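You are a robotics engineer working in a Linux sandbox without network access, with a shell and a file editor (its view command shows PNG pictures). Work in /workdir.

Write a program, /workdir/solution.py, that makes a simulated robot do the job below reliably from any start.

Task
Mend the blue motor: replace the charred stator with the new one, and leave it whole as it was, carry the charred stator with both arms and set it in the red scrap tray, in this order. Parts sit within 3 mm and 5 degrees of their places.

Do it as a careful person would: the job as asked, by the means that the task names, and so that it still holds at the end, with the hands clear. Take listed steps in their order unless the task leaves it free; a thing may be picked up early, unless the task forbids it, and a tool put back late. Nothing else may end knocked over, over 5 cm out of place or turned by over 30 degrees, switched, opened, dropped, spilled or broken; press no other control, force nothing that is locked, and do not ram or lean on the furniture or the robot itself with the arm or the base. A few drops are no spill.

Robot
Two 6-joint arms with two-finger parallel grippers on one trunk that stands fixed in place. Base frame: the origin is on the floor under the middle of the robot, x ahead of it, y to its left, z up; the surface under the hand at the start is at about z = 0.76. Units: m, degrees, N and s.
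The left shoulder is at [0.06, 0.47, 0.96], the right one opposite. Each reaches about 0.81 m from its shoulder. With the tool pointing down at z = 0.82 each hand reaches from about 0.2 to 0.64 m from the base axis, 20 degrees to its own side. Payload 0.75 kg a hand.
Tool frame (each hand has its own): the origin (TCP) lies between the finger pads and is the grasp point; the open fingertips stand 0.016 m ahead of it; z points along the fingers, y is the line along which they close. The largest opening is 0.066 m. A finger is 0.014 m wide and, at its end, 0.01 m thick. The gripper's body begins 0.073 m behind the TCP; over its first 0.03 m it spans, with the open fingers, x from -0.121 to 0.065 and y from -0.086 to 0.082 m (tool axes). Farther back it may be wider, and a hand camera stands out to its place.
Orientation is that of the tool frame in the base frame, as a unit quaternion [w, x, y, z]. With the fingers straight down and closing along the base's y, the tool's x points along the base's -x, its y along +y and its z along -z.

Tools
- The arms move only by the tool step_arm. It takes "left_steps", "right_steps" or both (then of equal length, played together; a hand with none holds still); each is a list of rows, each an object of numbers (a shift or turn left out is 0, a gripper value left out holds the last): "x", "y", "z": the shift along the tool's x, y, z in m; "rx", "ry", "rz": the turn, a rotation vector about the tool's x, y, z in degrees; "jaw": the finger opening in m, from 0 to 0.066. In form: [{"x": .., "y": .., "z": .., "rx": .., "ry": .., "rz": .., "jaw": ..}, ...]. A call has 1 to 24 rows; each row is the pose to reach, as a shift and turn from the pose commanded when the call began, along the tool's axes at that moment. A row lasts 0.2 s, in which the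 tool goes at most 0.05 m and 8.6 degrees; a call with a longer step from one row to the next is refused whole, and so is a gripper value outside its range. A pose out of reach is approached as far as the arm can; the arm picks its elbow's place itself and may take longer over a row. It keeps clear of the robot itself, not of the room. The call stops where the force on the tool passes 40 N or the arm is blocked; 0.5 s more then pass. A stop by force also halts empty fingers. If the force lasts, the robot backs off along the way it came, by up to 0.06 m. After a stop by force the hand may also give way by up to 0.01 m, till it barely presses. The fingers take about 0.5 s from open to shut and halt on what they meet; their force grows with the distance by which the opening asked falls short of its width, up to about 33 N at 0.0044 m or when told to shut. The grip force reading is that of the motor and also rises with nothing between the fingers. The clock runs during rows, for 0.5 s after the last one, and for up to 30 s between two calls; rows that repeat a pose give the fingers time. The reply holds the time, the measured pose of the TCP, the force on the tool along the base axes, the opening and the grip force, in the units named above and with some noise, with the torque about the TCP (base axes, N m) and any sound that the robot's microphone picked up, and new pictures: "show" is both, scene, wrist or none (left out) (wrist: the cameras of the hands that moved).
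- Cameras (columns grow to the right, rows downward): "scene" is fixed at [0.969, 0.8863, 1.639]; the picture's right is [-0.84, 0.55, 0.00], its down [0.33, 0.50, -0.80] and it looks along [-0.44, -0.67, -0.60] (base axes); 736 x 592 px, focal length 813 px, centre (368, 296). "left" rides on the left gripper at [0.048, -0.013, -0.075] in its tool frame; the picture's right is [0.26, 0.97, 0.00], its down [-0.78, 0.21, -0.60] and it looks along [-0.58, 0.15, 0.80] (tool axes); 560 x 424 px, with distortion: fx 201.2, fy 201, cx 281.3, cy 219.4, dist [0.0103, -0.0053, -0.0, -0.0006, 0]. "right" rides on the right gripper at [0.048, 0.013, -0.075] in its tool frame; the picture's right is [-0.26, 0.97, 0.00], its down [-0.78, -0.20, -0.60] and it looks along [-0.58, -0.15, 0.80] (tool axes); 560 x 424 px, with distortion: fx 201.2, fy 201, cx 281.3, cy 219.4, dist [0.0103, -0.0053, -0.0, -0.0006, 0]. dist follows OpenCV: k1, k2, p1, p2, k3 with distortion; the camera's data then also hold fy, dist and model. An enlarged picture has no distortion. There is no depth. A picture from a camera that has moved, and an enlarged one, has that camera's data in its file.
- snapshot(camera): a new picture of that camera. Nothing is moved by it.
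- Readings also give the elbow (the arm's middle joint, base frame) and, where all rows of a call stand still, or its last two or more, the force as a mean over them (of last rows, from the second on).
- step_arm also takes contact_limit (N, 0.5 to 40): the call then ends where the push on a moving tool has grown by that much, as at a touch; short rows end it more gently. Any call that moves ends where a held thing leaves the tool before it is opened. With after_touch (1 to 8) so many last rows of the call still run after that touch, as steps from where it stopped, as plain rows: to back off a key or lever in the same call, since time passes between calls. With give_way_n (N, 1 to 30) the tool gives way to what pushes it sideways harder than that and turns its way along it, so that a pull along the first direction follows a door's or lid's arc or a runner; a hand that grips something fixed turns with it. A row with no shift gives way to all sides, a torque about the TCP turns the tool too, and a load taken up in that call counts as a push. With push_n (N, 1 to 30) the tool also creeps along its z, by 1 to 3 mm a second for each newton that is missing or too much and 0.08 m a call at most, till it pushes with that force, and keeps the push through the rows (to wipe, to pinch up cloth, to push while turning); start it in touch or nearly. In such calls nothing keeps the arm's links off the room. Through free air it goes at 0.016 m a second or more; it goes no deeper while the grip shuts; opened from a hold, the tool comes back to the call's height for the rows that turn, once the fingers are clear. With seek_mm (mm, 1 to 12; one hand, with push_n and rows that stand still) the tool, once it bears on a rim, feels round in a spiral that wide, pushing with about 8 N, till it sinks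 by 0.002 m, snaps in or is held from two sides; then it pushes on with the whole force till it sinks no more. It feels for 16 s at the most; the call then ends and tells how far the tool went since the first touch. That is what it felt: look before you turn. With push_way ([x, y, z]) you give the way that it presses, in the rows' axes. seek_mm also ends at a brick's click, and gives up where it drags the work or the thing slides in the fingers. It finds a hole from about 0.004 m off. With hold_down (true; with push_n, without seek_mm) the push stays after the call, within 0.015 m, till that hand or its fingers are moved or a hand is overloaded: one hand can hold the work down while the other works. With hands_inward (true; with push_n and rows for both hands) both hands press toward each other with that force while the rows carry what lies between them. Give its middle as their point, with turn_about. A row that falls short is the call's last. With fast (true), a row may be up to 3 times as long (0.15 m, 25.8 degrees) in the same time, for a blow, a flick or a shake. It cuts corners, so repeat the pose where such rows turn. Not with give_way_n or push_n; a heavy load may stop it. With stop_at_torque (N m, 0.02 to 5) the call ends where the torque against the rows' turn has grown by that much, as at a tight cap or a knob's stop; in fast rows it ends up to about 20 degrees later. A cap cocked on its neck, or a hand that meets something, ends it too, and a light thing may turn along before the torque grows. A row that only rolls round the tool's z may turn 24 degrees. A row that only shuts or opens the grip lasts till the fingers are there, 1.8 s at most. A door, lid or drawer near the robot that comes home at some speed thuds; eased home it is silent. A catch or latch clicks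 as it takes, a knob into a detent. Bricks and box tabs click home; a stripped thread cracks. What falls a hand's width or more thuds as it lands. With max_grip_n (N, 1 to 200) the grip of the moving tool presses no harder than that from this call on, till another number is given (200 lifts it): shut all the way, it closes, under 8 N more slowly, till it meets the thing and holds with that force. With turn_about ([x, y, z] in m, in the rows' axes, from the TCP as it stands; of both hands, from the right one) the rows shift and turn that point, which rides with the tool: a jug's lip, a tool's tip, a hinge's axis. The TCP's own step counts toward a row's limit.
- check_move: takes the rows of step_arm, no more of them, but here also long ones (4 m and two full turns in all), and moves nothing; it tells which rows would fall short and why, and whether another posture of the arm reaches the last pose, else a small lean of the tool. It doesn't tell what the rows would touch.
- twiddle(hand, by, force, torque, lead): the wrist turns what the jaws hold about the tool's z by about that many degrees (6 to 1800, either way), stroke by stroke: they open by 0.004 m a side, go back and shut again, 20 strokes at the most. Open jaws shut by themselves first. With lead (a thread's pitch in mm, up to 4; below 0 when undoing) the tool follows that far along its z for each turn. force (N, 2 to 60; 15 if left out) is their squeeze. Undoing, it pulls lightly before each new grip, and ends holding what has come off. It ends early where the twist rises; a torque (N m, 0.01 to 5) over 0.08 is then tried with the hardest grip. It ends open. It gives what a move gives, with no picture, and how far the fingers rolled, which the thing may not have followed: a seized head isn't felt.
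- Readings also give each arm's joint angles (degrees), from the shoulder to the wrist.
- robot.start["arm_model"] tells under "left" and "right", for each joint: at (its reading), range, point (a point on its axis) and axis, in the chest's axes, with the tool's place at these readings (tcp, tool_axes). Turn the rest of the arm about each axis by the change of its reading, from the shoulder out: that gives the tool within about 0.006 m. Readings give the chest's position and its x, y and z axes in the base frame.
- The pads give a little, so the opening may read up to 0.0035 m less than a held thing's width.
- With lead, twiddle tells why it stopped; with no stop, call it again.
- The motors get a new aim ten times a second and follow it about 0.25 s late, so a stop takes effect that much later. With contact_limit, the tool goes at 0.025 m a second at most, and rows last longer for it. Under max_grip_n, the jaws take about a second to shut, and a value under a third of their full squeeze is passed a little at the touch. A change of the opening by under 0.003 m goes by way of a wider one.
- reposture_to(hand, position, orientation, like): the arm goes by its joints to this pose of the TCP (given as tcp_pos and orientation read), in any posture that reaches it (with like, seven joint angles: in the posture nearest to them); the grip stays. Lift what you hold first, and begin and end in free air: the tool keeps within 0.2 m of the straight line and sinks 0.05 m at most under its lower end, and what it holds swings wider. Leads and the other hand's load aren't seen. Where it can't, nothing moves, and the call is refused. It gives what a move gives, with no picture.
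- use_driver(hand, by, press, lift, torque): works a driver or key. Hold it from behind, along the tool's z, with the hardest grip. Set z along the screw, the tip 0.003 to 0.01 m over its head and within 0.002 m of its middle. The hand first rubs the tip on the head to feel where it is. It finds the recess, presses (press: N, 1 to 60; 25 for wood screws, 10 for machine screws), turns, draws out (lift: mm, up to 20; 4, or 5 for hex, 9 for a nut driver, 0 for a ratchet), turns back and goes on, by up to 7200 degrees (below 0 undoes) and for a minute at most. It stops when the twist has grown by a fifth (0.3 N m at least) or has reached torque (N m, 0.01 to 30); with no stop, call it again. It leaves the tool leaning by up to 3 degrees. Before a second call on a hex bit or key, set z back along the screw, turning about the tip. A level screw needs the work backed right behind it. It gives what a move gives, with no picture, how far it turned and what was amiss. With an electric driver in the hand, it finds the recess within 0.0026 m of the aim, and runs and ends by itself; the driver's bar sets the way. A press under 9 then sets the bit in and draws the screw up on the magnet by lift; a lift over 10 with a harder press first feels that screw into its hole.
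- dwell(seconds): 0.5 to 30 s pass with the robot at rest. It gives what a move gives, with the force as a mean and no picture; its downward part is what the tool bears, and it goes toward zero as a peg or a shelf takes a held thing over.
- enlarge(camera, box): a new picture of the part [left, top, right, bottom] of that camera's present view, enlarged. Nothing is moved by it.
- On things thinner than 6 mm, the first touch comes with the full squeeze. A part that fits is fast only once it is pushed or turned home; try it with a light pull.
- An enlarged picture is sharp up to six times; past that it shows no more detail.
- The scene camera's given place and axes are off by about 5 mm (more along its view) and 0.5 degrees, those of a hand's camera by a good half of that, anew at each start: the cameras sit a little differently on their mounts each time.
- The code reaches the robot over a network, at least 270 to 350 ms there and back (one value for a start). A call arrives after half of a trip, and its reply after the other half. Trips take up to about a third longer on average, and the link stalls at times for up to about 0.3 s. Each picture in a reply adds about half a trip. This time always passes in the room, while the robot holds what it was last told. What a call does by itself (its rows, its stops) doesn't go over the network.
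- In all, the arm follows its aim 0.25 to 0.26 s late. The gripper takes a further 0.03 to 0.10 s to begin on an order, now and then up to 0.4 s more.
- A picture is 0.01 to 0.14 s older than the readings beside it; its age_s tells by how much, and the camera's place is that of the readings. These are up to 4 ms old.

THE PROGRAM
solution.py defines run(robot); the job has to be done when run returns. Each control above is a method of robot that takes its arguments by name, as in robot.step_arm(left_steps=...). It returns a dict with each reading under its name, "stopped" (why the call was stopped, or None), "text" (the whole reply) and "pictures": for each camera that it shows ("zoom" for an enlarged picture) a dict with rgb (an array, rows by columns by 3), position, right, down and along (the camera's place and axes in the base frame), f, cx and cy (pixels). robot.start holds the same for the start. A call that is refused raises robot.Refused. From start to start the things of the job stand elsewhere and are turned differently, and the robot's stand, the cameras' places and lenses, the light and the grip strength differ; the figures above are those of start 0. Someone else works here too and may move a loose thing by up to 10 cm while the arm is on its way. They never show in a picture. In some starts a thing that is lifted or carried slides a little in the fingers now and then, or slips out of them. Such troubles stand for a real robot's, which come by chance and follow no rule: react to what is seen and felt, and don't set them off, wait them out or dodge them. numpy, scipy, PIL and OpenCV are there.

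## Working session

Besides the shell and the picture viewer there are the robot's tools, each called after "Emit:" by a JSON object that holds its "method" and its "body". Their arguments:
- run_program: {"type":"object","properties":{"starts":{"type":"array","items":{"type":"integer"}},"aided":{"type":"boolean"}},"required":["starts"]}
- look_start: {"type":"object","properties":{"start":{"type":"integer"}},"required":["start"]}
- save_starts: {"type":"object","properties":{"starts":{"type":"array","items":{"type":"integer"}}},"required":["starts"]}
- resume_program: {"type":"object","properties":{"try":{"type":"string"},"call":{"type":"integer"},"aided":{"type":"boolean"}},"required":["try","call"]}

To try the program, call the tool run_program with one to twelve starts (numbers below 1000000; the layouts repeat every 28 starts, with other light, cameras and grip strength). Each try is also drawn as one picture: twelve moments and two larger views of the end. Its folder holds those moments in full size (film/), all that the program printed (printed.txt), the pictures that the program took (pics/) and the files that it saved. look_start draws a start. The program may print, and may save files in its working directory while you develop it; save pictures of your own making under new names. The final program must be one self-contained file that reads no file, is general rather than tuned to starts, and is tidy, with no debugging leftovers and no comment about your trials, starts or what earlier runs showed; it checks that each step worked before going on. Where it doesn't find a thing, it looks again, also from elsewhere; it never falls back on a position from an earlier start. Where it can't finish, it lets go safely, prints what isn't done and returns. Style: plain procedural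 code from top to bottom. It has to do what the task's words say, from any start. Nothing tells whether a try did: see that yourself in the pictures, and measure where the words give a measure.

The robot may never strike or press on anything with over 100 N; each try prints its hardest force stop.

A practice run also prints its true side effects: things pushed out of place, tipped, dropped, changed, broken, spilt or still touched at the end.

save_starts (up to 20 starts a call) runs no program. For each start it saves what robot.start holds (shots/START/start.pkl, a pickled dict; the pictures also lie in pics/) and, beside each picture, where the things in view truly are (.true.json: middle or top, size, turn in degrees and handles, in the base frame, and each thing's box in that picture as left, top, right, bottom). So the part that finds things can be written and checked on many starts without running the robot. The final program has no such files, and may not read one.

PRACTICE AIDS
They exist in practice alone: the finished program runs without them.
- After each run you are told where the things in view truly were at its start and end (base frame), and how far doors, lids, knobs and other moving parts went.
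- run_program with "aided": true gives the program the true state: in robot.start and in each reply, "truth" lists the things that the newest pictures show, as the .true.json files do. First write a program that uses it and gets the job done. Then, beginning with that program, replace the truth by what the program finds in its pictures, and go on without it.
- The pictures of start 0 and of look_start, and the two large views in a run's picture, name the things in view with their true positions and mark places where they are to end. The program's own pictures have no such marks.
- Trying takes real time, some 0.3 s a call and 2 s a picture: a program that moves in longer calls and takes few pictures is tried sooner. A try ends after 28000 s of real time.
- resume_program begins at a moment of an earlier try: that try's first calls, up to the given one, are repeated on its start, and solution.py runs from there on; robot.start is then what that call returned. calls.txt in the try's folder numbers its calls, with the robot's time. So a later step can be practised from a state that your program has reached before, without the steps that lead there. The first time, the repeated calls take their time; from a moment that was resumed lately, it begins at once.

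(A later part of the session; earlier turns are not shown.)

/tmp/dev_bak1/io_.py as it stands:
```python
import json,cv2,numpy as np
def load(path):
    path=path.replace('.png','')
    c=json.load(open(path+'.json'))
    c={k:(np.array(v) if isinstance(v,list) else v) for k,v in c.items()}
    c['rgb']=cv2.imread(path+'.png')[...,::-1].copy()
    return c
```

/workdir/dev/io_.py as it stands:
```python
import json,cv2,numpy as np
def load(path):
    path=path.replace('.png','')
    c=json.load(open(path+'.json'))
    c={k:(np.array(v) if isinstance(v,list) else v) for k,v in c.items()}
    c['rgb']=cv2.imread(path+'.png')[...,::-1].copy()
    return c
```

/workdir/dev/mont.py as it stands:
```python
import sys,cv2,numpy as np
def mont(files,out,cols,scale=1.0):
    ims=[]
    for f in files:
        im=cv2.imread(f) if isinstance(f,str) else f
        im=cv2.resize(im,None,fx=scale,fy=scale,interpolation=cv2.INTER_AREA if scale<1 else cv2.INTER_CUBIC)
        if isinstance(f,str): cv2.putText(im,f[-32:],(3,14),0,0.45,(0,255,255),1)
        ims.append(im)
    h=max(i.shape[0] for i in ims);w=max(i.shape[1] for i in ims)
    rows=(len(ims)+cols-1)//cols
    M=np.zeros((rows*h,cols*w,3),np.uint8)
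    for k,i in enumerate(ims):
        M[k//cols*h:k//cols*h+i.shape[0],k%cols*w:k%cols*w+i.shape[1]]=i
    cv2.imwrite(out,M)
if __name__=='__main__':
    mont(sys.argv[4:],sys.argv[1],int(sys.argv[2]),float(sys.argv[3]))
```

```bash
cd /workdir; cat dev/p2*.py dev/p3*.py dev/p4*.py
```

```text
# ---------------------------------------------------------------- the hands' own fingers in their cameras

def finger_edges(opening):
    """The fingers' outer edges as seen from the hand's camera, in the tool frame."""
    lines = []
    for side in (-1, 1):
        def at(x, y, z):
            return (x + 0.0034, side * (opening / 2 + y), z - 0.0006)
        lines += [(at(-0.0051, 0, 0.016), at(0.0051, 0, 0.016), 3),
                  (at(-0.0051, 0, 0.016), at(-0.0152, 0.0027, -0.014), 1),
                  (at(0.0051, 0.0017, 0.016), at(0.0114, 0.014, -0.014), 1)]
    return dict(circles=[], walls=[], solid=[], lines=lines, paint=[], pitch=0.0015)


def hide_fingers(view, tool, opening):
    """Marks the part of a hand camera's picture that its own fingers fill."""
    for side in (-1, 1):
        corners = np.array([(-0.0065, -0.001, 0.0175), (0.0065, -0.001, 0.0175), (0.0065, 0.003, 0.0175),
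                            (0.013, 0.016, -0.014), (0.016, 0.034, -0.032), (0.012, 0.042, -0.046),
                            (-0.036, 0.005, -0.075), (0.012, 0.004, -0.075), (0, 0.04, -0.075)])
        corners[:, 1] = side * (corners[:, 1] + opening / 2)
        corners[:, 0] += 0.0034
        hull = cv2.convexHull(np.clip(project(view, placed(tool, corners)), -3000, 3000).astype(np.int32))
        cv2.fillConvexPoly(view["clear"], hull, 0)
# ---------------------------------------------------------------- the robot

SHOULDER = {"left": np.array([0.06, 0.47, 0.96]), "right": np.array([0.06, -0.47, 0.96])}
BOTH = ("left", "right")
OPEN = 0.066
CRUISE = 1.02   # the height at which an empty hand clears every part
now = {}        # the robot's newest readings
aim = {}        # by hand: the pose last commanded
mount = {}      # by hand: how far its fingers lie from where its camera's data put them
slant = {}      # by hand: the rotation, in its own axes, from its orientation as read to its true one
places = {}     # by name: the pose in which a thing was last seen or left
homes = {}      # by name: the pose in which a thing stood before it was first touched
world = {}      # the bench's edge, the scene camera's data and the load in the hands


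def require(condition, trouble):
    if not condition:
        raise RuntimeError(trouble)


def note(reply):
    now.update(reply)
    world["heard"] += " ".join(re.findall(r"heard:.*", reply["text"]))
    log_reply(reply)  #D
    return reply


def tool(hand):
    w, x, y, z = now[hand + "_orientation"]
    return np.array(now[hand + "_tcp_pos"]), Rotation.from_quat([x, y, z, w]).as_matrix()


def true_tool(hand):
    return tool(hand)[0], tool(hand)[1] @ slant[hand]


def opening(hand):
    return now[hand + "_opening"]


def middle(hands):
    return np.mean([tool(hand)[0] for hand in hands], 0)


def sag(hands):
    """How far the hands hang under their commands: the more they bear, the farther."""
    return np.mean([aim[hand][0][2] - tool(hand)[0][2] for hand in hands])


def pointing(yaw, pitch):
    """Fingers pitched forward from straight down, toward the heading yaw, closing level."""
    return about_z(yaw) @ spin([0, -np.radians(pitch), 0]) @ np.diag([-1.0, 1.0, -1.0])


def outward(hand, point):
    return unit(flat(point - SHOULDER[hand]))


def facing(hand, point, pitch):
    """A hand's pose at a point, pitched in its arm's plane."""
    return point, pointing(heading(outward(hand, point)), pitch)


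def arm_shape(hand, pose):
    """How far the wrist is from the shoulder, and how much it is bent down, for a hand's pose."""
    wrist = pose[0] - 0.2 * pose[1][:, 2] - SHOULDER[hand]
    span = np.linalg.norm(wrist)
    forearm = 90 + np.degrees(np.arcsin(wrist[2] / span) - np.arccos(min(span / 0.606, 1)))
    return span, forearm - angle_between(pose[1][:, 2], -UP)


def easy_pitch(hand, point, least=5):
    """The steepest pitch with which the arm reaches a point without stretching out."""
    return next((pitch for pitch in range(least, 62) if arm_shape(hand, facing(hand, point, pitch))[0] < 0.555), 62)


def bent_pitch(hand, point):
    """The flattest pitch with which the wrist is still clearly bent down at a point."""
    return next((pitch for pitch in range(62, 0, -1) if arm_shape(hand, facing(hand, point, pitch))[1] > 10), 0)


def level_pitch(hand, point):
    """A nearly level pitch with which the wrist is clearly bent up at a point."""
    return next((pitch for pitch in range(76, 84) if arm_shape(hand, facing(hand, point, pitch))[1] < -8), 84)


def wrist_angles(hand, pose):
    """Pitch (below zero), lean out of the arm's plane, and roll of a hand's pose."""
    return Rotation.from_matrix(facing(hand, pose[0], 0)[1].T @ pose[1]).as_euler("YXZ", degrees=True)


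def wrist_pose(hand, point, angles):
    return point, facing(hand, point, 0)[1] @ Rotation.from_euler("YXZ", angles, degrees=True).as_matrix()


def in_plane(hand, point, turn):
    """A well pitched hand is yawed into its arm's plane: a nearly straight wrist can't lean out of it."""
    if turn[2, 2] > -0.87:
        turn = about_z(heading(outward(hand, point)) - heading(turn[:, 2])) @ turn
    return point, turn


def command(robot, targets, speed, jaw=None, **options):
    """Sends the hands together to commanded poses, at so many m a row; tells why they stopped short."""
    ends, count = {}, 1
    for hand, target in targets.items():
        ends[hand] = a, b = wrist_angles(hand, aim[hand]), wrist_angles(hand, target)
        turn = np.linalg.norm(b - a) + 1.2 * angle_between(outward(hand, target[0]), outward(hand, aim[hand][0]))
        count = int(np.ceil(max(count, np.linalg.norm(target[0] - aim[hand][0]) / speed, turn / 7.5)))
    steps, paths = {}, {}
    for hand, (a, b) in ends.items():
        start, way = aim[hand][0], targets[hand][0] - aim[hand][0]
        paths[hand] = [wrist_pose(hand, start + part * way, a + part * (b - a))
                       for part in np.arange(min(count, 24) + 1) / count]
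        steps[hand + "_steps"] = rows = []
        for pose in paths[hand][1:]:
            by, turn = compose(inverse(aim[hand]), pose)
            rows.append(dict(zip(("x", "y", "z", "rx", "ry", "rz"),
                                 np.r_[by, Rotation.from_matrix(turn).as_rotvec(degrees=True)].tolist())))
        if jaw is not None:
            rows[0]["jaw"] = jaw
    reply = note(robot.step_arm(**steps, **options))
    short = re.search(r"(\w+) hand out of reach.*?row (\d+)", reply["text"])
    for hand, path in paths.items():
        aim[hand] = tool(hand) if reply["stopped"] else path[int(short[2]) - (short[1] == hand) if short else -1]
    if reply["stopped"] or short or count <= 24:
        return reply["stopped"] or (short and short[0])
    return command(robot, targets, speed, **options)


def move(robot, goals, speed=0.025, **options):
    """Takes the hands to true poses, allowing for how they trail their commands."""
    targets = {}
    for hand, (point, turn) in goals.items():
        here, present = true_tool(hand)
        targets[hand] = in_plane(hand, aim[hand][0] + point - here, turn @ present.T @ aim[hand][1])
    return command(robot, targets, speed, **options)


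def settle(robot, goals, tolerance=0.002, speed=0.012, jaw=None):
    """Takes the hands through free air to true poses, and makes up for what they fall short."""
    for _ in range(5):
        move(robot, goals, speed, jaw=jaw)
        require(not now["stopped"], f"a hand met something ({now['stopped']})")
        jaw, miss = None, max(np.linalg.norm(tool(hand)[0] - goals[hand][0]) for hand in goals)
        if miss < tolerance:
            return
    require(miss < tolerance + 0.007, "a hand doesn't get to its place")


def shift(robot, hands, by, speed=0.004):
    """Shifts the hands' commands by a vector."""
    return command(robot, {hand: in_plane(hand, aim[hand][0] + by, aim[hand][1]) for hand in hands}, speed)


def jaws(robot, hands, width):
    command(robot, {hand: aim[hand] for hand in hands}, 1, width)


def relax(robot, hands):
    """Takes the strain out of the arms, so that the hands neither push nor pull."""
    command(robot, {hand: in_plane(hand, tool(hand)[0] + UP * 0.005, tool(hand)[1]) for hand in hands}, 0.01)


def travel(robot, hand, pose):
    """Takes an empty hand up, and then across to a place over a pose."""
    point, turn = true_tool(hand)
    if point[2] < CRUISE - 0.04:
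        point = flat(point) + UP * CRUISE
        pitch = angle_between(turn[:, 2], -UP)
        if pitch < easy_pitch(hand, point):
            turn = spin(turn[:, 1] * np.radians(pitch - easy_pitch(hand, point))) @ turn
        move(robot, {hand: (point, turn)}, 0.02)
        require(tool(hand)[0][2] > CRUISE - 0.06, "a hand doesn't come up")
    point, turn = in_plane(hand, flat(pose[0]) + UP * max(pose[0][2], CRUISE), pose[1] @ slant[hand].T)
    like = list(now[hand + "_joint angles"][:4]) + [0, float(arm_shape(hand, (point, turn))[1]), 0]
    note(robot.reposture_to(hand=hand, position=point.tolist(), like=like,
                            orientation=np.roll(Rotation.from_matrix(turn).as_quat(), 1).tolist()))
    aim[hand] = tool(hand) if now["stopped"] else (point, turn)
    require(not now["stopped"], f"a hand met something ({now['stopped']})")


def stand_by(robot):
    """Takes both hands to their own sides, clear of the things and of the scene camera's view."""
    for hand in sorted(BOTH, key=lambda hand: -tool(hand)[0][2]):
        pose = facing(hand, SHOULDER[hand] * [1, 0.75, 1] + [0.28, 0, 0.09], 10)
        if np.linalg.norm(tool(hand)[0] - pose[0]) > 0.04:
            travel(robot, hand, pose)
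# ---------------------------------------------------------------- looking

SHAPES = {"motor": MOTOR, "cover": COVER, "housing": HOUSING, "new stator": STATOR, "charred stator": STATOR,
          "rest": REST, "tray": TRAY}


def upright(point, yaw=0.0):
    return point, about_z(yaw)


def at_height(point, height):
    return flat(point) + UP * height


def gap(a, b):
    return np.linalg.norm(flat(a - b))


def yaw_of(pose):
    return heading(pose[1][:, 0])


def lean_of(pose):
    return angle_between(pose[1][:, 2], UP)


def has_corners(name):
    return "blocks" in SHAPES[name]


def others(name):
    """The things that may hide a part."""
    return [(SHAPES[other], pose) for other, pose in places.items() if other != name]


def scene_view(robot, point=None, half=0.14):
    """The scene camera's picture, or an enlarged one around a point, placed as the hands found it."""
    if point is None:
        picture = note(robot.snapshot(camera="scene"))["pictures"]["scene"]
        world["camera"] = {key: picture[key] for key in ("position", "right", "down", "along", "f", "cx", "cy")}
        world["corner"] = np.array(picture["rgb"].shape[1::-1])
    else:
        camera, point = world["camera"], point - world["offset"]
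        size = camera["f"] * half / ((point - camera["position"]) @ camera["along"]) * np.array([1, 0.8])
        corner = np.clip(project(camera, point) - size, 0, world["corner"] - 2 * size)
        box = [int(x) for x in np.r_[corner, corner + 2 * size]]
        picture = note(robot.enlarge(camera="scene", box=box))["pictures"]["zoom"]
    return prepare(dict(picture, position=picture["position"] + world["offset"]))


def locate(view, name, guess, lean):
    """A part's pose in a scene picture, at the height of the guess, and how well the picture bears it out."""
    shape, hiding = SHAPES[name], others(name)
    cover = doubt(view, guess, 0.012, 0.008, lean, 0, 14 * has_corners(name))
    pose, share, paint = fit(view, shape, guess, cover, hiding)
    turn, clear = 0, 0
    if name == "new stator":
        turn, clear = turn_by_leads(view, pose, hiding)
    elif name in ("motor", "cover", "housing"):
        turn, clear = turn_by_holes(view, shape, pose, hiding)
    show(view, [(shape, pose)], name, share, paint, clear)  #D
    ray = pose[0] + pose[1][:, 2] * 0.04 - view["position"]
    point = pose[0] + ray * (guess[0][2] - pose[0][2]) / ray[2]
    return (point, pose[1] @ about_z(turn * (clear > 1.3))), share + paint


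def look_at(robot, name, guess):
    """A part's pose near a guess, upright unless the picture plainly shows it leaning, or None."""
    view = scene_view(robot, guess[0] + UP * 0.04, 0.2 if name == "tray" else 0.15)
    pose, merit = locate(view, name, guess, 0.2)
    if SHAPES[name] is STATOR:
        leaning, better = locate(view, name, guess, 5)
        if lean_of(leaning) > 3 and better > merit + 0.03:
            pose, merit = leaning, better
    return pose if merit > 1.1 else None


def find(robot, name, height):
    """The pose of a standing part: where it was last, else wherever the scene camera shows it."""
    yaw = yaw_of(places[name]) if name in places else -90
    guesses = [at_height(places[name][0], height)] if name in places else []
    twins = [pose[0] for shape, pose in others(name) if shape is SHAPES[name]]
    for again in range(3):
        for guess in guesses:
            pose = look_at(robot, name, upright(guess, yaw))
            if pose and all(gap(pose[0], twin) > 0.06 for twin in twins):
                places[name] = pose
                log_found(name, pose)  #D
                return pose
        require(again < 2, f"the {name} isn't seen")
        guesses = likely_places(scene_view(robot), SHAPES[name], height)


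def hand_view(robot, hand):
    """A new picture from a hand's camera, placed by the fingers' mount and the hand's true orientation."""
    view = prepare(note(robot.snapshot(camera=hand))["pictures"][hand])
    point, turn = tool(hand)
    error = turn @ slant[hand] @ turn.T
    view["position"] = point + error @ (view["position"] - point - turn @ mount[hand])
    for axis in ("right", "down", "along"):
        view[axis] = error @ view[axis]
    hide_fingers(view, true_tool(hand), opening(hand))
    return view


def calibrate_mount(hand, picture):
    point, turn = tool(hand)
    pose = fit(prepare(picture), finger_edges(opening(hand)), (point, turn), np.diag([0.003] * 3 + [1e-4] * 3) ** 2)[0]
    mount[hand] = (pose[0] - point) @ turn


def sight(robot, hand, name, guess, rough=False):
    """Where a standing part is for this hand; the way its axis shows corrects the hand's slant."""
    view, point = hand_view(robot, hand), tool(hand)[0]
    cover = doubt(view, guess, 0.02 if rough else 0.005, 0.008 if rough else 0.004, 0.3, 3 if rough else 1.5,
                  4 * has_corners(name))
    by = guess[0] - places[name][0]
    pose, share, paint = fit(view, SHAPES[name], guess, cover, [(s, (p[0] + by, p[1])) for s, p in others(name)])
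    show(view, [(SHAPES[name], pose)], hand, share, paint)  #D
    require(share > 0.35 and share + paint > 0.8, f"the {hand} hand doesn't see the {name}")
    level = swing(pose[1][:, 2], guess[1][:, 2])
    slant[hand] = tool(hand)[1].T @ level @ true_tool(hand)[1]
    return point + level @ (pose[0] - point), level @ pose[1]
```

```bash
cd /workdir; cat dev/p5*.py; cat dev/dbg.py; cat dev/res.py dev/st.sh dev/ls.sh dev/lg.sh
```

```text
# ---------------------------------------------------------------- gripping and dragging

HIGH_GRIP, LOW_GRIP = 0.134, 0.087      # where the hands hold a stator's shaft, over its foot


def on_axis(pose, height):
    return pose[0] + height * pose[1][:, 2]


def grip_pitch(hand, point, level):
    return level_pitch(hand, at_height(point, 0.89)) if level else bent_pitch(hand, at_height(point, 0.89))


def shaft_pose(hand, stator, height, level, back=0.0):
    """A hand's pose for gripping a shaft from the side, or that far back from it."""
    point = on_axis(stator, height) + back * (0.4 * UP - outward(hand, stator[0]))
    turn = facing(hand, point, grip_pitch(hand, point, level))[1]
    return point - 0.002 * turn[:, 0], turn


def near_shaft(robot, name, grips, backs):
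    """Brings the hands close to a stator; tells where each sees it. grips: by hand, (height, level)."""
    seen = {hand: places[name] for hand in grips}
    for hand in grips:
        travel(robot, hand, shaft_pose(hand, seen[hand], *grips[hand], 0.13))
    for back in backs:
        settle(robot, {hand: shaft_pose(hand, seen[hand], *grips[hand], back) for hand in grips}, 0.02, 0.02, 0.04)
        seen = {hand: sight(robot, hand, name, seen[hand], back > 0.1) for hand in grips}
    return seen


def grip_shaft(robot, name, grips):
    seen = near_shaft(robot, name, grips, (0.12, 0.05, 0.02))
    settle(robot, {hand: shaft_pose(hand, seen[hand], *grips[hand]) for hand in grips}, 0.0025)
    for hand in grips: rep(hand, "at shaft", shaft_pose(hand, seen[hand], *grips[hand])[0])  #D
    jaws(robot, grips, 0)
    require(all(0.012 < opening(hand) < 0.017 for hand in grips), "the fingers missed the shaft")


def leave_shaft(robot, hands):
    relax(robot, hands)
    jaws(robot, hands, 0.04)
    world["load"] = None
    move(robot, {hand: (tool(hand)[0] + UP * 0.035 - 0.07 * outward(hand, tool(hand)[0]), true_tool(hand)[1])
                 for hand in hands}, 0.012)


def touch_down(robot, hand, point, press=0.008):
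    """Lowers a hand over a point until it bears on what is under it."""
    for _ in range(10):
        before = tool(hand)[0]
        shift(robot, [hand], 0.8 * flat(point - before) - UP * 0.006)
        rep(hand, "down")  #D
        if tool(hand)[0][2] > before[2] - 0.002 and sag([hand]) < -press:
            return
    require(False, "the fingers find nothing to bear on")


def hover_over(robot, name, heights, pitch, yaw=None):
    """Brings the right hand down over a round part, by these heights over its foot; tells where it sees the part."""
    hand, seen = "right", places[name]
    for height in heights:
        point = seen[0] + UP * height
        pose = facing(hand, point, max(pitch, easy_pitch(hand, point, 0)))
        if height == heights[0]:
            travel(robot, hand, pose)
        elif yaw is not None:
            pose = point, pointing(yaw, pitch)
        settle(robot, {hand: pose}, 0.02, 0.02, OPEN)
        seen = sight(robot, hand, name, seen, height == heights[0])
    return seen


def grip_hub(robot, name, pitch, yaw=None):
    """Grips the cover's hub from above with the right hand."""
    hand, foot = "right", hover_over(robot, name, (0.2, 0.14, 0.075), pitch, yaw)[0]
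    turn = facing(hand, foot, pitch)[1] if yaw is None else pointing(yaw, pitch)
    point = foot + UP * 0.036 - 0.011 * turn[:, 2] - 0.0034 * turn[:, 0]
    settle(robot, {hand: (point + UP * 0.006, turn)}, jaw=0.056)
    touch_down(robot, hand, point, 0.005)
    jaws(robot, [hand], 0)
    rep(hand, "hub")  #D
    require(0.04 < opening(hand) < 0.047, "the fingers missed the cover's hub")


def slide(robot, hand, by, twist=0.0, tolerance=0.0035):
    """Drags what a hand holds over the bench, and then takes the sideways strain out of the arm."""
    goal, turn = tool(hand)[0] + by, about_z(twist) @ true_tool(hand)[1]
    for gain in (1.0, 0.7, 0.7, 0.8, 1.0, 1.0, 1.0):
        miss = flat(goal - tool(hand)[0])
        if np.linalg.norm(miss) < tolerance or miss @ by < 0:
            break
        stopped = move(robot, {hand: (tool(hand)[0] + gain * miss, turn)}, 0.004)
        rep(hand, "slide", goal)  #D
        if stopped:
            break
    shift(robot, [hand], flat(tool(hand)[0] - aim[hand][0]), 0.01)


def drag_tray(robot, by, twist=0.0):
    """Pinches the tray's left wall, where the pull passes through its middle, and drags it."""
    hand, tray, ahead = "left", places["tray"], np.clip(0.1 * by[0] / (by[1] + 1e-9), -0.03, 0.06)

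    def pinch_pose(height, back=0.0):
        turn = about_z(wrap(yaw_of(tray), 90))
        return tray[0] + turn @ [ahead - back, 0.0985 - back / 4, height], turn @ pointing(0, 24)

    travel(robot, hand, pinch_pose(0.2, 0.13))
    for height, back in ((0.2, 0.13), (0.11, 0.05)):
        settle(robot, {hand: pinch_pose(height, back)}, 0.02, 0.02, 0.034)
        tray = sight(robot, hand, "tray", tray, height == 0.2)
    settle(robot, {hand: pinch_pose(0.065)}, 0.003, 0.02)
    settle(robot, {hand: pinch_pose(0.031)}, 0.003, 0.008)
    jaws(robot, [hand], 0)
    rep(hand, "tray")  #D
    require(0.0012 < opening(hand) < 0.007, "the fingers missed the tray's wall")
    lever = flat(tool(hand)[0] - tray[0])
    slide(robot, hand, by + about_z(twist) @ lever - lever, twist, 0.006)
    jaws(robot, [hand], 0.02)
    places["tray"] = upright(places["tray"][0] + by, yaw_of(places["tray"]) + twist)


def drag_empty_rest(robot, by):
    """Sets the shut fingertips in the rest's hole and drags it."""
    rest = places["rest"]
    hand = "left" if rest[0][1] + by[1] / 2 > 0 else "right"
    pitch = max(easy_pitch(hand, point + UP * 0.04) for point in (rest[0], rest[0] + by))
    for height, back in ((0.16, 0.09), (0.09, 0.03)):
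        pose = facing(hand, rest[0] + UP * height - back * outward(hand, rest[0]), pitch)
        if height == 0.16:
            travel(robot, hand, pose)
        settle(robot, {hand: pose}, 0.02, 0.02, OPEN)
        rest = sight(robot, hand, "rest", rest, height == 0.16)
    turn = facing(hand, rest[0], pitch)[1]
    point = rest[0] + UP * 0.03 - 0.012 * turn[:, 2] - 0.0034 * turn[:, 0]
    settle(robot, {hand: (point + UP * 0.012, turn)}, 0.003, jaw=0.0)
    touch_down(robot, hand, point, 0.002)
    shift(robot, [hand], UP * (0.006 - sag([hand])))
    slide(robot, hand, by, 0, 0.008)
    places["rest"] = upright(places["rest"][0] + by, yaw_of(places["rest"]))


# ---------------------------------------------------------------- carrying
# A load is a dict: its name, its hands, the upper one of them, their offset from its foot and their wrist angles.

def carried(load):
    """Where the foot of a load is."""
    return middle(load["hands"]) - load["offset"]


def glide(robot, load, by, speed=0.003):
    """Shifts a load. A cover keeps its turn; round a shaft the hands follow their arms."""
    goals = {}
    for hand in load["hands"]:
        point = tool(hand)[0] + by
        if "turn" not in load and np.linalg.norm(by[:2]) > 0.02:
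            load[hand][0] = -grip_pitch(hand, point, hand != load["upper"])
        goals[hand] = (point, load["turn"]) if "turn" in load else wrist_pose(hand, point, load[hand])
    stopped = move(robot, goals, speed)
    log_glide(load)  #D
    places[load["name"]] = upright(carried(load), yaw_of(places[load["name"]]))
    require(all(opening(hand) > load["width"] for hand in goals), f"the {load['name']} slipped out of the fingers")
    return stopped


def take_stator(robot, name, upper):
    """Grips a stator's shaft with both hands, one over the other, and stands it upright if it leans."""
    stator, lower_hand = places[name], "left" if upper == "right" else "right"
    grips = {upper: (HIGH_GRIP, False), lower_hand: (LOW_GRIP, True)}
    grip_shaft(robot, name, grips)
    if lean_of(stator) > 2:
        move(robot, {hand: (tool(hand)[0] - flat(stator[1][:, 2]) * (grips[hand][0] - 0.028), true_tool(hand)[1])
                     for hand in BOTH}, 0.003)
    foot = at_height(on_axis(stator, 0.028), stator[0][2])
    world["load"] = dict({hand: wrist_angles(hand, true_tool(hand)) for hand in BOTH},
                         name=name, hands=BOTH, upper=upper, offset=middle(BOTH) - foot, width=0.011)
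    return world["load"]


def take_cover(robot, name, pitch, yaw=None):
    grip_hub(robot, name, pitch, yaw)
    world["load"] = dict(name=name, hands=["right"], upper="right", offset=tool("right")[0] - places[name][0],
                         turn=true_tool("right")[1], width=0.038)
    return world["load"]


def leave_cover(robot):
    relax(robot, ["right"])
    jaws(robot, ["right"], 0.06)
    world["load"] = None


def hoist(robot, load, height):
    """Lifts by short steps. Far out the shoulders can't lift a stator, so the elbows do, on a slant away from them."""
    start = carried(load)
    far = sum(gap(start, SHOULDER[hand]) for hand in load["hands"]) > 1.29
    for _ in range(16):
        foot = carried(load)
        if foot[2] > height - 0.003:
            return
        rise = min(height - foot[2] + 0.002, 0.048 - sag(load["hands"]), 0.022 if "turn" not in load else 0.05)
        drift = flat(start - foot) + outward(load["upper"], start) * 0.5 * far * (foot[2] + 0.012 - start[2])
        glide(robot, load, UP * rise + 0.7 * drift, 0.004)
    require(False, f"the {load['name']} doesn't come up")


def carry(robot, load, target, tolerance=0.003, stride=0.06, speed=0.003):
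    """Takes a load level to a place."""
    for _ in range(12):
        miss = target - carried(load)
        distance = np.linalg.norm(miss[:2])
        if distance < tolerance:
            return
        rise = np.clip(miss[2], -0.004, min(0.01, 0.045 - sag(load["hands"])))
        glide(robot, load, flat(miss) * min(1, stride / distance) + UP * rise, speed)
    require(distance < 0.01, f"the {load['name']} doesn't get to its place")


def lower(robot, load, target, stride=0.025, press=0.006):
    """Lowers a load over a place until it stands on something; tells how far over that place its foot is."""
    for _ in range(30):
        before = carried(load)
        step = np.clip(before[2] - target[2] - 0.004, 0.007, stride)
        glide(robot, load, 0.7 * flat(target - before) - UP * step)
        if carried(load)[2] > before[2] - 0.002 and sag(load["hands"]) < -press:
            break
    return carried(load)[2] - target[2]


def descend(robot, load, target, stride, press):
    """Lowers a load to a place, or until it stands on something; tells how far over that place its foot is."""
    for _ in range(30):
        before = carried(load)
        if before[2] < target[2] + 0.002:
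            break
        glide(robot, load, 0.7 * flat(target - before) - UP * np.clip(before[2] - target[2], 0.005, stride))
        if carried(load)[2] > before[2] - 0.002 and sag(load["hands"]) < -press:
            break
    return carried(load)[2] - target[2]
# ---- development only
np.set_printoptions(precision=4,suppress=True,linewidth=200)
TRUTH={};COUNT=[0]
TOP,BOT,CH,NEW,REST_,TRAY_='blue fan top cover','blue fan bottom cover','charred stator','new stator','stator rest','red scrap tray'
NAMES={'motor':TOP,'cover':TOP,'housing':BOT,'charred stator':CH,'new stator':NEW,'rest':REST_,'tray':TRAY_}
import builtins,pickle,base64
def print(*a):
    with open('log.txt','a') as f: builtins.print(*a,file=f)
def log_reply(r):
    for t in r.get('truth') or []: TRUTH[t['name']]=t
    if r.get('stopped'): print('   STOP',r['time'],r['stopped'][:200])
    for l in r.get('text','').split('\n'):
        if l and not re.match(r'(time|left_|right_|chest|left joints|right joints|picture|truth|stops so|stopped in)',l): r.get('time') and print('   TEXT',r['time'],l[:200])
def tfoot(n):
    t=TRUTH[n];return np.array([t['centre'][0],t['centre'][1],t['centre'][2]-t['size'][2]/2])
def tline(*names):
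    return ' | '.join(f"{n.replace('blue fan ','').replace('stator rest','rest')[:4]} {tfoot(n)} y{TRUTH[n].get('yaw'):.0f} t{TRUTH[n].get('tilt')}" for n in names if n in TRUTH)
def tr(*names): print('     T',tline(*names))
def force(h): return np.array(now[h+'_wrist_force'])
def rep(h,tag='',*more):
    p,R=true_tool(h)
    print(f"{tag} {h[0]} t={now['time']} p={p} a={wrist_angles(h,(p,R)).round().astype(int)} F={force(h).round().astype(int)} o={opening(h)} lag={((aim[h][0]-p)*1000).round().astype(int)} w={now[h+'_joint angles'][5]:.0f}",*more)
def log_glide(load):
    print(f"  g {CALLS[0]} {carried(load)}",*[f"{h[0]} F{force(h).round().astype(int)} lag{((aim[h][0]-tool(h)[0])*1000).round().astype(int)} o{opening(h)*1000:.1f}" for h in load['hands']],'T',tline(NAMES[load['name']],BOT))
def log_found(name,pose):
    print('   FOUND',name,pose[0],f'y{yaw_of(pose):.1f} t{lean_of(pose):.1f}','T',tline(NAMES[name]))
def show(view,items,tag='',*info):
    COUNT[0]+=1;scale=1.15 if view['rgb'].shape[1]<600 else 0.88
    im=cv2.resize(view['rgb'][...,::-1],None,fx=scale,fy=scale,interpolation=cv2.INTER_CUBIC)
    for k,(shape,pose) in enumerate(items):
        pts=outline(view,shape,pose,[i for i in items if i[1] is not pose])[0]
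        for u in (project(view,placed(pose,pts))+0.5)*scale-0.5: cv2.circle(im,tuple(int(round(x*8)) for x in u),8,[(0,255,0),(0,255,255),(255,0,255),(255,255,0)][k%4],-1,cv2.LINE_AA,3)
    txt=f"{COUNT[0]} c{CALLS[0]} {tag} "+' '.join(f'{x:.2f}' for x in info)
    cv2.putText(im,txt,(3,im.shape[0]-8),0,0.55,(0,0,0),3);cv2.putText(im,txt,(3,im.shape[0]-8),0,0.55,(0,255,255),1)
    cv2.imwrite(f'v{COUNT[0]:03d}.jpg',im,[1,88])
    print('   V',txt,*[f'{p[0]} lean {np.degrees(p[1][:2,2]).round(1)}' for s,p in items])
RESUME=None;CALLS=[0]
class Proxy:
    def __init__(s,robot,n=0): s.robot=robot;s.n=n;s.start=robot.start;s.Refused=robot.Refused
    def __getattr__(s,name):
        def f(**kw):
            blob=pickle.dumps(dict(places=places,homes=homes,aim=aim,mount=mount,slant=slant,world={k:v for k,v in world.items() if k!='view'},TRUTH=TRUTH,COUNT=COUNT[0]))
            with open('states.pkl','ab') as o: pickle.dump((s.n,blob),o)
            s.n+=1;CALLS[0]=s.n
            return getattr(s.robot,name)(**kw)
        return f
def mark(tag): print(f'== {tag} call {CALLS[0]} t={now["time"]}',tline(TOP,BOT,CH,NEW,REST_,TRAY_))
def resume(robot):
    n,blob=RESUME;st=pickle.loads(base64.b64decode(blob))
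    aim.update(st['aim']);mount.update(st['mount']);slant.update(st['slant']);TRUTH.update(st['TRUTH']);COUNT[0]=st['COUNT'];world.update(dict(heard=''),**st['world']);places.update(st.get('places',{}));homes.update(st.get('homes',{}));CALLS[0]=n;note(robot.start)
    return Proxy(robot,n)
def begin(robot): return Proxy(robot)
def job_from(robot,name):
    robot=resume(robot);names=[s.__name__ for s,_ in JOB]
    for step,_ in JOB[names.index(name):]:
        if not see_through(robot,step): print('FAILED');return
    mark('end')
import sys,pickle,base64
run,n=sys.argv[1],int(sys.argv[2]);f=open(f'/workdir/runs/{run}/states.pkl','rb');S={}
while True:
    try: k,b=pickle.load(f);S[k]=b
    except EOFError: break
open('/workdir/solution.py','a').write(f'\nRESUME=({n},{base64.b64encode(S[n])!r})\n')
#!/bin/bash
# st.sh RUN...: steps and troubles in one paragraph
for r in "$@"; do echo "## $r"; grep -E "^==|STOP|TEXT|FAIL|Error|Trouble|Not done|left over|aren" /workdir/runs/$r/log.txt | grep -vE "^== (gripped|over|pop|cover)" | sed -E 's/^== ([a-z_]+) call ([0-9]+).*/\1@\2/; s/ +/ /g; s/TEXT [0-9.]+ //; s/(left over -?[0-9]\.[0-9]{3})[0-9e-]*/\1/' | cut -c1-150 | tr '\n' ';' ; echo; done
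#!/bin/bash
# ls.sh RUN: the short story of a run
sed -E 's/^(== [a-z_ ]+call [0-9]+ t=[0-9.]+).*/\1/; s/ +/ /g; s/\[ /[/g; s/ \]/]/g; s/([\[ -])0\./\1./g' /workdir/runs/$1/log.txt | grep -E "^==|FOUND|STOP|TEXT|FAIL|Error|twist|left over|hub \[|Trouble|Not done" | cut -c1-${2:-150}
#!/bin/bash
# lg.sh RUN FROM [TO] [WIDTH]: a trimmed piece of a log
sed -n "/$2/,${3:-\$}p" /workdir/runs/$1/log.txt | sed -E 's/^(== [a-z_ ]+call [0-9]+ t=[0-9.]+).*/\1/; s/ +/ /g; s/\[ /[/g; s/ \]/]/g; s/([\[ -])0\./\1./g' | cut -c1-${4:-200}
```

```bash
cd /workdir; cat dev/p6*.py; cat dev/e17.py; cat dev/vt.py
```

```text
# ---------------------------------------------------------------- the job
# Each step looks first and returns True if its work is done; else it works, and is called again to check.

IN_MOTOR, ON_REST, IN_TRAY = 0.765, 0.781, 0.764    # the heights of a stator's foot
ON_MOTOR, ON_SHAFT = 0.796, 0.872                   # of the cover's: at home, and caught on the shaft's tip


def spot(name, height=BENCH):
    """A working place. Both arms can lift a stator only close to the bench's edge, midway between them."""
    ahead, left = dict(motor=([0.05, 0.045, 0.035], [-0.15, -0.135, -0.125]),
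                       rest=([0.165, 0.155, 0.145], [-0.005, 0.01, 0.02]),
                       cover=([0.11, 0.11, 0.11], [-0.38, -0.37, -0.36]),
                       aside=([0.04, 0.035, 0.025], [0.085, 0.095, 0.105]),
                       waiting=([0.035, 0.03, 0.025], [-0.02, -0.02, -0.025]),
                       tray=([0.07, 0.06, 0.045], [0.185, 0.175, 0.16]))[name]
    edge, edges = world["edge"], [0.388, 0.438, 0.488]
    return np.array([edge + np.interp(edge, edges, ahead), np.interp(edge, edges, left), height])


def footing(point):
    """The height at which a stator's foot stands at a place."""
    for name, reach, height in (("housing", 0.05, IN_MOTOR), ("rest", 0.03, ON_REST), ("tray", 0.08, IN_TRAY)):
        if name in places and gap(point, places[name][0]) < reach:
            return height
    return BENCH


def find_stator(robot, name):
    if name == "new stator" and "rest" not in places:
        return find(robot, name, ON_REST)
    stator = find(robot, name, footing(places[name][0]))
    return stator if abs(stator[0][2] - footing(stator[0])) < 0.002 else find(robot, name, footing(stator[0]))


def get_bearings(robot):
    """Ties the scene camera to the hands by the new stator, which all three see, and finds the bench's edge."""
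    scene_view(robot)
    find_stator(robot, "new stator")
    seen = near_shaft(robot, "new stator", {hand: (HIGH_GRIP, False) for hand in BOTH}, (0.12, 0.05))
    stator = find_stator(robot, "new stator")
    offset = flat((seen["left"][0] + seen["right"][0]) / 2 - stator[0])
    require(np.linalg.norm(offset) < 0.06, "the cameras disagree about the new stator")
    world["offset"] = world["offset"] + offset
    places["new stator"] = stator[0] + offset, stator[1]
    stand_by(robot)
    world["edge"] = bench_edge(scene_view(robot))
    print("offset", offset, "edge", world["edge"], [seen[h][0] for h in BOTH])  #D
    return True


def clear_tray(robot):
    """Drags the tray left of the place where the charred stator is set aside."""
    tray = find(robot, "tray", BENCH)
    least = spot("aside")[1] + 0.18 + 0.1 * abs(np.sin(np.radians(wrap(yaw_of(tray), 90))))
    if tray[0][1] > least - 0.006:
        return True
    homes.setdefault("tray", tray)
    drag_tray(robot, np.array([0, least + 0.006 - tray[0][1], 0]))


def push_rest_back(robot):
    """Drags the new stator, on its rest, behind the places where the motor and the charred stator will stand."""
    stator = find_stator(robot, "new stator")
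    if gap(stator[0], spot("rest")) < 0.009:
        return True
    grip_shaft(robot, "new stator", {"left": (LOW_GRIP, False)})
    homes.setdefault("rest", stator)
    slide(robot, "left", flat(spot("rest") - stator[0]))
    leave_shaft(robot, ["left"])
    places["new stator"] = spot("rest", ON_REST), stator[1]


def pull_cover(robot, load):
    """Pulls straight up until the cover pops off, and then draws it off the shaft."""
    for _ in range(14):
        seat = carried(load)
        shift(robot, ["right"], UP * 0.006)
        log_glide(load)  #D
        if carried(load)[2] > ON_MOTOR + 0.005:
            break
    require(carried(load)[2] > ON_MOTOR + 0.005, "the cover doesn't come off")
    turn = places.pop("motor")[1]
    for name, height in (("housing", BENCH), ("charred stator", IN_MOTOR), ("cover", ON_MOTOR)):
        places[name] = at_height(seat, height), turn
    load["name"] = "cover"
    for height in (0.03, 0.06, 0.1, 0.135):
        glide(robot, load, 0.6 * flat(seat - carried(load)) + UP * (ON_MOTOR + height - carried(load)[2]), 0.005)


def park_cover(robot, load):
    hoist(robot, load, ON_MOTOR + 0.13)
    carry(robot, load, spot("cover", ON_MOTOR + 0.135), 0.01, 0.3, 0.01)
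    glide(robot, load, spot("cover", BENCH + 0.04) - carried(load), 0.01)
    lower(robot, load, spot("cover"))
    leave_cover(robot)


def join_up(stator):
    """From here on the cover, the housing and the stator between them are one thing."""
    places["motor"] = places.pop("cover")
    del places["housing"], places[stator]


def open_motor(robot):
    """Drags the motor between the arms, pulls its cover off and lays that aside."""
    if "cover" in places and gap(places["cover"][0], places["housing"][0]) < 0.02:
        join_up("charred stator")
    if "cover" in places:
        find(robot, "housing", BENCH)
        cover = find(robot, "cover", BENCH)
        if gap(cover[0], spot("cover")) < 0.07:
            return True
        return park_cover(robot, take_cover(robot, "cover", easy_pitch("right", cover[0] + UP * 0.19)))
    motor = find(robot, "motor", ON_MOTOR)
    target = spot("motor", ON_MOTOR) + 0.5 * flat(places["new stator"][0] - spot("rest")) + [0.002, 0.005, 0]
    pitch = max(easy_pitch("right", motor[0] + UP * 0.05), easy_pitch("right", target + UP * 0.19))
    load = take_cover(robot, "motor", pitch)
    homes.setdefault("motor", motor)
    relax(robot, ["right"])
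    slide(robot, "right", target - motor[0])
    mark("pop")  #D
    pull_cover(robot, load)
    park_cover(robot, load)


def shift_charred(robot, target, upper, clearance):
    """Carries the charred stator with both hands from where it was just found to a place."""
    load = take_stator(robot, "charred stator", upper)
    mark("gripped")  #D
    hoist(robot, load, clearance)
    carry(robot, load, at_height(target, clearance))
    lower(robot, load, target)
    leave_shaft(robot, BOTH)


def take_out_charred(robot):
    stator = find_stator(robot, "charred stator")
    if gap(stator[0], spot("aside")) < 0.02:
        return True
    shift_charred(robot, spot("aside"), "right", 0.82)


def feel_for_seat(robot, load):
    """Moves a stator that stands lightly on the rim of its seat round in a small circle, until it drops in."""
    rim, offset = carried(load)[2], np.zeros(3)
    for angle in range(0, 405, 45):
        shift(robot, BOTH, 0.008 * about_z(angle)[:, 0] - offset)
        log_glide(load)  #D
        offset = 0.008 * about_z(angle)[:, 0]
        if carried(load)[2] < rim - 0.0035:
            break
    shift(robot, BOTH, -0.6 * offset)
    return carried(load)[2] < rim - 0.003


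def put_in_new(robot):
    """Sets the new stator on its seat at the bottom of the housing."""
    seat = at_height(find(robot, "housing", BENCH)[0], IN_MOTOR)
    stator = find_stator(robot, "new stator")
    if gap(stator[0], seat) < 0.0025 and lean_of(stator) < 2:
        return True
    load = take_stator(robot, "new stator", "left")
    places.setdefault("rest", (at_height(stator[0], BENCH), stator[1]))
    mark("gripped")  #D
    clearance = 0.82 if gap(stator[0], seat) > 0.01 else 0.78
    hoist(robot, load, clearance)
    carry(robot, load, at_height(seat, clearance))
    mark("over")  #D
    for _ in range(2):
        if lower(robot, load, seat, 0.012, -0.011) < 0.0035 or not feel_for_seat(robot, load):
            break
    lower(robot, load, carried(load) - UP * 0.002, press=0.002)
    leave_shaft(robot, BOTH)


def turn_new(robot):
    """Turns the new stator on its seat, so that its leads lie to the housing's holes as the old one's did."""
    hand, housing, stator = "right", find(robot, "housing", BENCH), find_stator(robot, "new stator")
    pitch, yaw = easy_pitch(hand, stator[0] + UP * 0.14, 0), heading(outward(hand, stator[0]))
    hover_over(robot, "new stator", [0.22], pitch)
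    for _ in range(4):
        settle(robot, {hand: (stator[0] + UP * 0.19, pointing(yaw, pitch + 6))}, 0.02, 0.012, OPEN)
        stator = sight(robot, hand, "new stator", stator)
        view, base = hand_view(robot, hand), upright(stator[0] - UP * (IN_MOTOR - BENCH), yaw_of(housing))
        base = fit(view, HOUSING, base, doubt(view, base, 0.002, 0.002, 0.5, 0.5))[0]
        holes, holes_clear = turn_by_holes(view, HOUSING, base)
        leads, leads_clear = turn_by_leads(view, (stator[0], base[1]))
        twist = np.clip(wrap(holes - leads), -60, 60)
        print("twist", twist, holes, holes_clear, leads, leads_clear, base[0], stator[0]); tr(NEW, BOT)  #D
        require(holes_clear > 1.5 and leads_clear > 1, "the stator's leads or the housing's holes don't show")
        if abs(twist) < 2:
            return True
        turn = pointing(yaw - twist / 2, pitch)
        settle(robot, {hand: (on_axis(stator, 0.16), turn)}, 0.004, jaw=0.04)
        settle(robot, {hand: (on_axis(stator, 0.132) - 0.002 * turn[:, 0], turn)})
        jaws(robot, [hand], 0)
        require(0.012 < opening(hand) < 0.017, "the fingers missed the shaft")
        point, turn = true_tool(hand)
        for _ in range(2):
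            move(robot, {hand: (point, about_z(twist) @ turn)})
        jaws(robot, [hand], 0.04)


def line_up_cover(robot, load, target, turn):
    """Levels the held cover, turns it like the housing and brings its hub over the shaft, by the scene camera."""
    for _ in range(4):
        foot = carried(load)
        cover, merit = locate(scene_view(robot, foot + UP * 0.02), "cover", (foot, turn), 3)
        require(merit > 0.9, "the cover isn't seen in the hand")
        load["offset"] = middle(load["hands"]) - at_height(on_axis(cover, 0.038), foot[2])
        log_found("cover", cover); print("   hub", carried(load))  #D
        if gap(carried(load), target) < 0.002 and lean_of(cover) < 1.5 and abs(yaw_of(cover) - heading(turn[:, 0])) < 2:
            return
        load["turn"] = upright(foot, heading(turn[:, 0]))[1] @ cover[1].T @ true_tool("right")[1]
        glide(robot, load, flat(target - carried(load)))


def close_motor(robot):
    """Sets the cover back over the shaft, hole over hole, and presses it until it snaps home."""
    if "motor" in places:
        find(robot, "motor", ON_MOTOR)
        return True
    hand, housing, cover = "right", find(robot, "housing", BENCH), find(robot, "cover", BENCH)
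    target, twist = at_height(find_stator(robot, "new stator")[0], ON_MOTOR), wrap(yaw_of(housing) - yaw_of(cover))
    pitch = max(easy_pitch(hand, cover[0] + UP * 0.05), easy_pitch(hand, target + UP * 0.19))
    load = take_cover(robot, "cover", pitch, heading(outward(hand, target)) - twist)
    mark("cover gripped")  #D
    hoist(robot, load, ON_MOTOR + 0.13)
    load["turn"], places["cover"] = about_z(twist) @ load["turn"], (carried(load), housing[1])
    carry(robot, load, target + UP * 0.13, 0.006, 0.3, 0.01)
    glide(robot, load, flat(target - carried(load)) + UP * (target[2] + 0.125 - carried(load)[2]))
    mark("cover over")  #D
    world["heard"] = ""
    for _ in range(4):
        line_up_cover(robot, load, target, housing[1])
        if descend(robot, load, target + UP * 0.086, 0.02, 0.002) < 0.003:
            descend(robot, load, target + UP * 0.068, 0.006, 0.002)
        if carried(load)[2] < ON_MOTOR + 0.072:
            lower(robot, load, target, 0.016, 0.016)
        print("left over", carried(load)[2] - ON_MOTOR)  #D
        if "snap" in world["heard"]:
            leave_cover(robot)
            return join_up("new stator")
        if 0.068 < carried(load)[2] - ON_MOTOR < 0.084:
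            load["offset"][2] += carried(load)[2] - ON_SHAFT
        hoist(robot, load, carried(load)[2] + 0.012)
    park_cover(robot, load)


def motor_home(robot):
    """Drags the motor back to where it stood, short of the place where the charred stator is to wait."""
    motor, (home, turn) = find(robot, "motor", ON_MOTOR), homes["motor"]
    away = flat(home - spot("waiting"))
    home = home + unit(away) * np.clip(0.19 - np.linalg.norm(away), 0, 0.025)
    twist = wrap(heading(turn[:, 0]) - yaw_of(motor))
    if gap(motor[0], home) < 0.012 and abs(twist) < 10:
        return True
    take_cover(robot, "motor", max(easy_pitch("right", point + UP * 0.05) for point in (home, motor[0])))
    relax(robot, ["right"])
    slide(robot, "right", flat(home - motor[0]), twist)
    leave_cover(robot)
    places["motor"] = home, turn


def make_way(robot):
    """Carries the charred stator out of the way of the tray."""
    if gap(find_stator(robot, "charred stator")[0], spot("waiting")) < 0.015:
        return True
    shift_charred(robot, spot("waiting"), "left", 0.785)


def fetch_tray(robot):
    """Drags the tray to where both arms reach into it."""
    tray = find(robot, "tray", BENCH)
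    if gap(tray[0], spot("tray")) < 0.014:
        return True
    homes.setdefault("tray", tray)
    drag_tray(robot, spot("tray") - tray[0], -wrap(yaw_of(tray), 90) * 0.7)


def scrap_charred(robot):
    """Carries the charred stator with both arms and sets it in the tray."""
    tray, stator = find(robot, "tray", BENCH), find_stator(robot, "charred stator")
    if gap(stator[0], tray[0]) < 0.045 and lean_of(stator) < 3:
        return True
    shift_charred(robot, at_height(tray[0], IN_TRAY) + tray[1] @ [0.02, -0.012, 0], "right", 0.815)


def tray_home(robot):
    tray, home = find(robot, "tray", BENCH), homes["tray"]
    twist = wrap(yaw_of(home) - yaw_of(tray), 90)
    if gap(tray[0], home[0]) < 0.022 and abs(twist) < 15:
        return True
    by = flat(home[0] - tray[0])
    drag_tray(robot, by, twist)
    places["charred stator"] = places["charred stator"][0] + by, places["charred stator"][1]


def rest_home(robot):
    rest, home = find(robot, "rest", BENCH), homes["rest"]
    if gap(rest[0], home[0]) < 0.025:
        return True
    drag_empty_rest(robot, flat(home[0] - rest[0]))


JOB = [(get_bearings, "finding the new stator"), (clear_tray, "making room beside the tray"),
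       (push_rest_back, "making room beside the new stator"), (open_motor, "opening the motor"),
       (take_out_charred, "taking the charred stator out"), (put_in_new, "seating the new stator"),
       (turn_new, "turning the new stator to its place"), (close_motor, "closing the motor"),
       (motor_home, "putting the motor back"), (make_way, "making way for the tray"),
       (fetch_tray, "fetching the tray"), (scrap_charred, "setting the charred stator in the tray"),
       (tray_home, "putting the tray back"), (rest_home, "putting the stator rest back")]


def let_go(robot):
    """Sets down what the hands still hold, opens them and draws them back."""
    load, world["load"] = world["load"], None
    if load and any(opening(hand) > load["width"] for hand in load["hands"]):
        lower(robot, dict(load, width=-1), at_height(carried(load), BENCH), 0.012)
    low = [hand for hand in BOTH if tool(hand)[0][2] < CRUISE - 0.04]
    if low:
        relax(robot, low)
        for hand in low:
            jaws(robot, [hand], min(opening(hand) + 0.02, OPEN))
        move(robot, {hand: (tool(hand)[0] + UP * 0.03 - 0.06 * tool(hand)[1][:, 2], true_tool(hand)[1])
                     for hand in low}, 0.012)


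def see_through(robot, step):
    """Repeats a step until it finds its work done; after a mishap it lets go and looks anew."""
    mishap = False
    for _ in range(7):
        try:
            if mishap:
                mishap = False
                let_go(robot)
            mark(step.__name__)  #D
            stand_by(robot)
            if step(robot):
                return True
        except (RuntimeError, robot.Refused) as trouble:
            print(f"Trouble: {trouble}")
            mishap = True
    return False


def run(robot):
    robot = begin(robot)  #D
    world.update(offset=np.zeros(3), load=None, heard="")
    note(robot.start)
    for hand in BOTH:
        slant[hand], aim[hand] = np.eye(3), tool(hand)
        calibrate_mount(hand, robot.start["pictures"][hand])
    for number, (step, _) in enumerate(JOB):
        if not see_through(robot, step):
            print("Not done: " + ", ".join(words for _, words in JOB[number:]) + ".")
            try:
                let_go(robot)
                stand_by(robot)
            except (RuntimeError, robot.Refused) as trouble:
                print(f"The hands aren't clear: {trouble}")
            return
    mark("end")  #D
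    print("The motor is mended and the charred stator is in the scrap tray.")
def run(robot):
    robot=resume(robot);load=world['load'];log_glide(load);print(now['right_gripper_force'],now['right_wrist_torque'])
    for k in range(3):
        shift(robot,['right'],UP*(0.040 if k==0 else 0.006),0.04);log_glide(load);print(now['right_gripper_force'],now['right_wrist_torque'])
        if 'pop' in world['heard']: break
import sys,time;sys.path.insert(0,'/workdir/dev')
from io_ import *
from mont import mont
import glob
for f in sorted(glob.glob('/workdir/dev/p[0-9]_*.py')): exec(compile(open(f).read(),f,'exec'))
np.set_printoptions(precision=4,suppress=True,linewidth=200)
def draw(view,items,scale=1.5,crop=None):
    im=cv2.resize(view['rgb'][...,::-1],None,fx=scale,fy=scale,interpolation=cv2.INTER_CUBIC)
    if 'clear' in view: 
        m=cv2.resize(view['clear'],(im.shape[1],im.shape[0]))<0.5;im[m]=(im[m]*0.6+np.array([40,0,40])).astype('uint8')
    for k,(shape,pose) in enumerate(items):
        pts=outline(view,shape,pose,[i for i in items if i[1] is not pose])[0]
        for u in (project(view,placed(pose,pts))+0.5)*scale-0.5: cv2.circle(im,tuple(int(round(x*8)) for x in u),9,[(0,255,0),(0,255,255),(255,0,255),(255,255,0)][k%4],-1,cv2.LINE_AA,3)
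    return im
MA={'right':(np.array([0.0481,0.0128,-0.0747]),np.array([[-0.2563,0.9666,0],[-0.7758,-0.2054,-0.5965],[-0.5766,-0.1532,0.8026]])),
'left':(np.array([0.0484,-0.0128,-0.0746]),np.array([[0.2564,0.9666,0],[-0.7759,0.2057,-0.5963],[-0.5764,0.1529,0.8028]]))}
def tool_of(c,h):
    P,A=MA[h];R=np.array([c['right'],c['down'],c['along']]).T@A
    u,_,v=np.linalg.svd(R);R=u@v
    return c['position']-R@P,R
```

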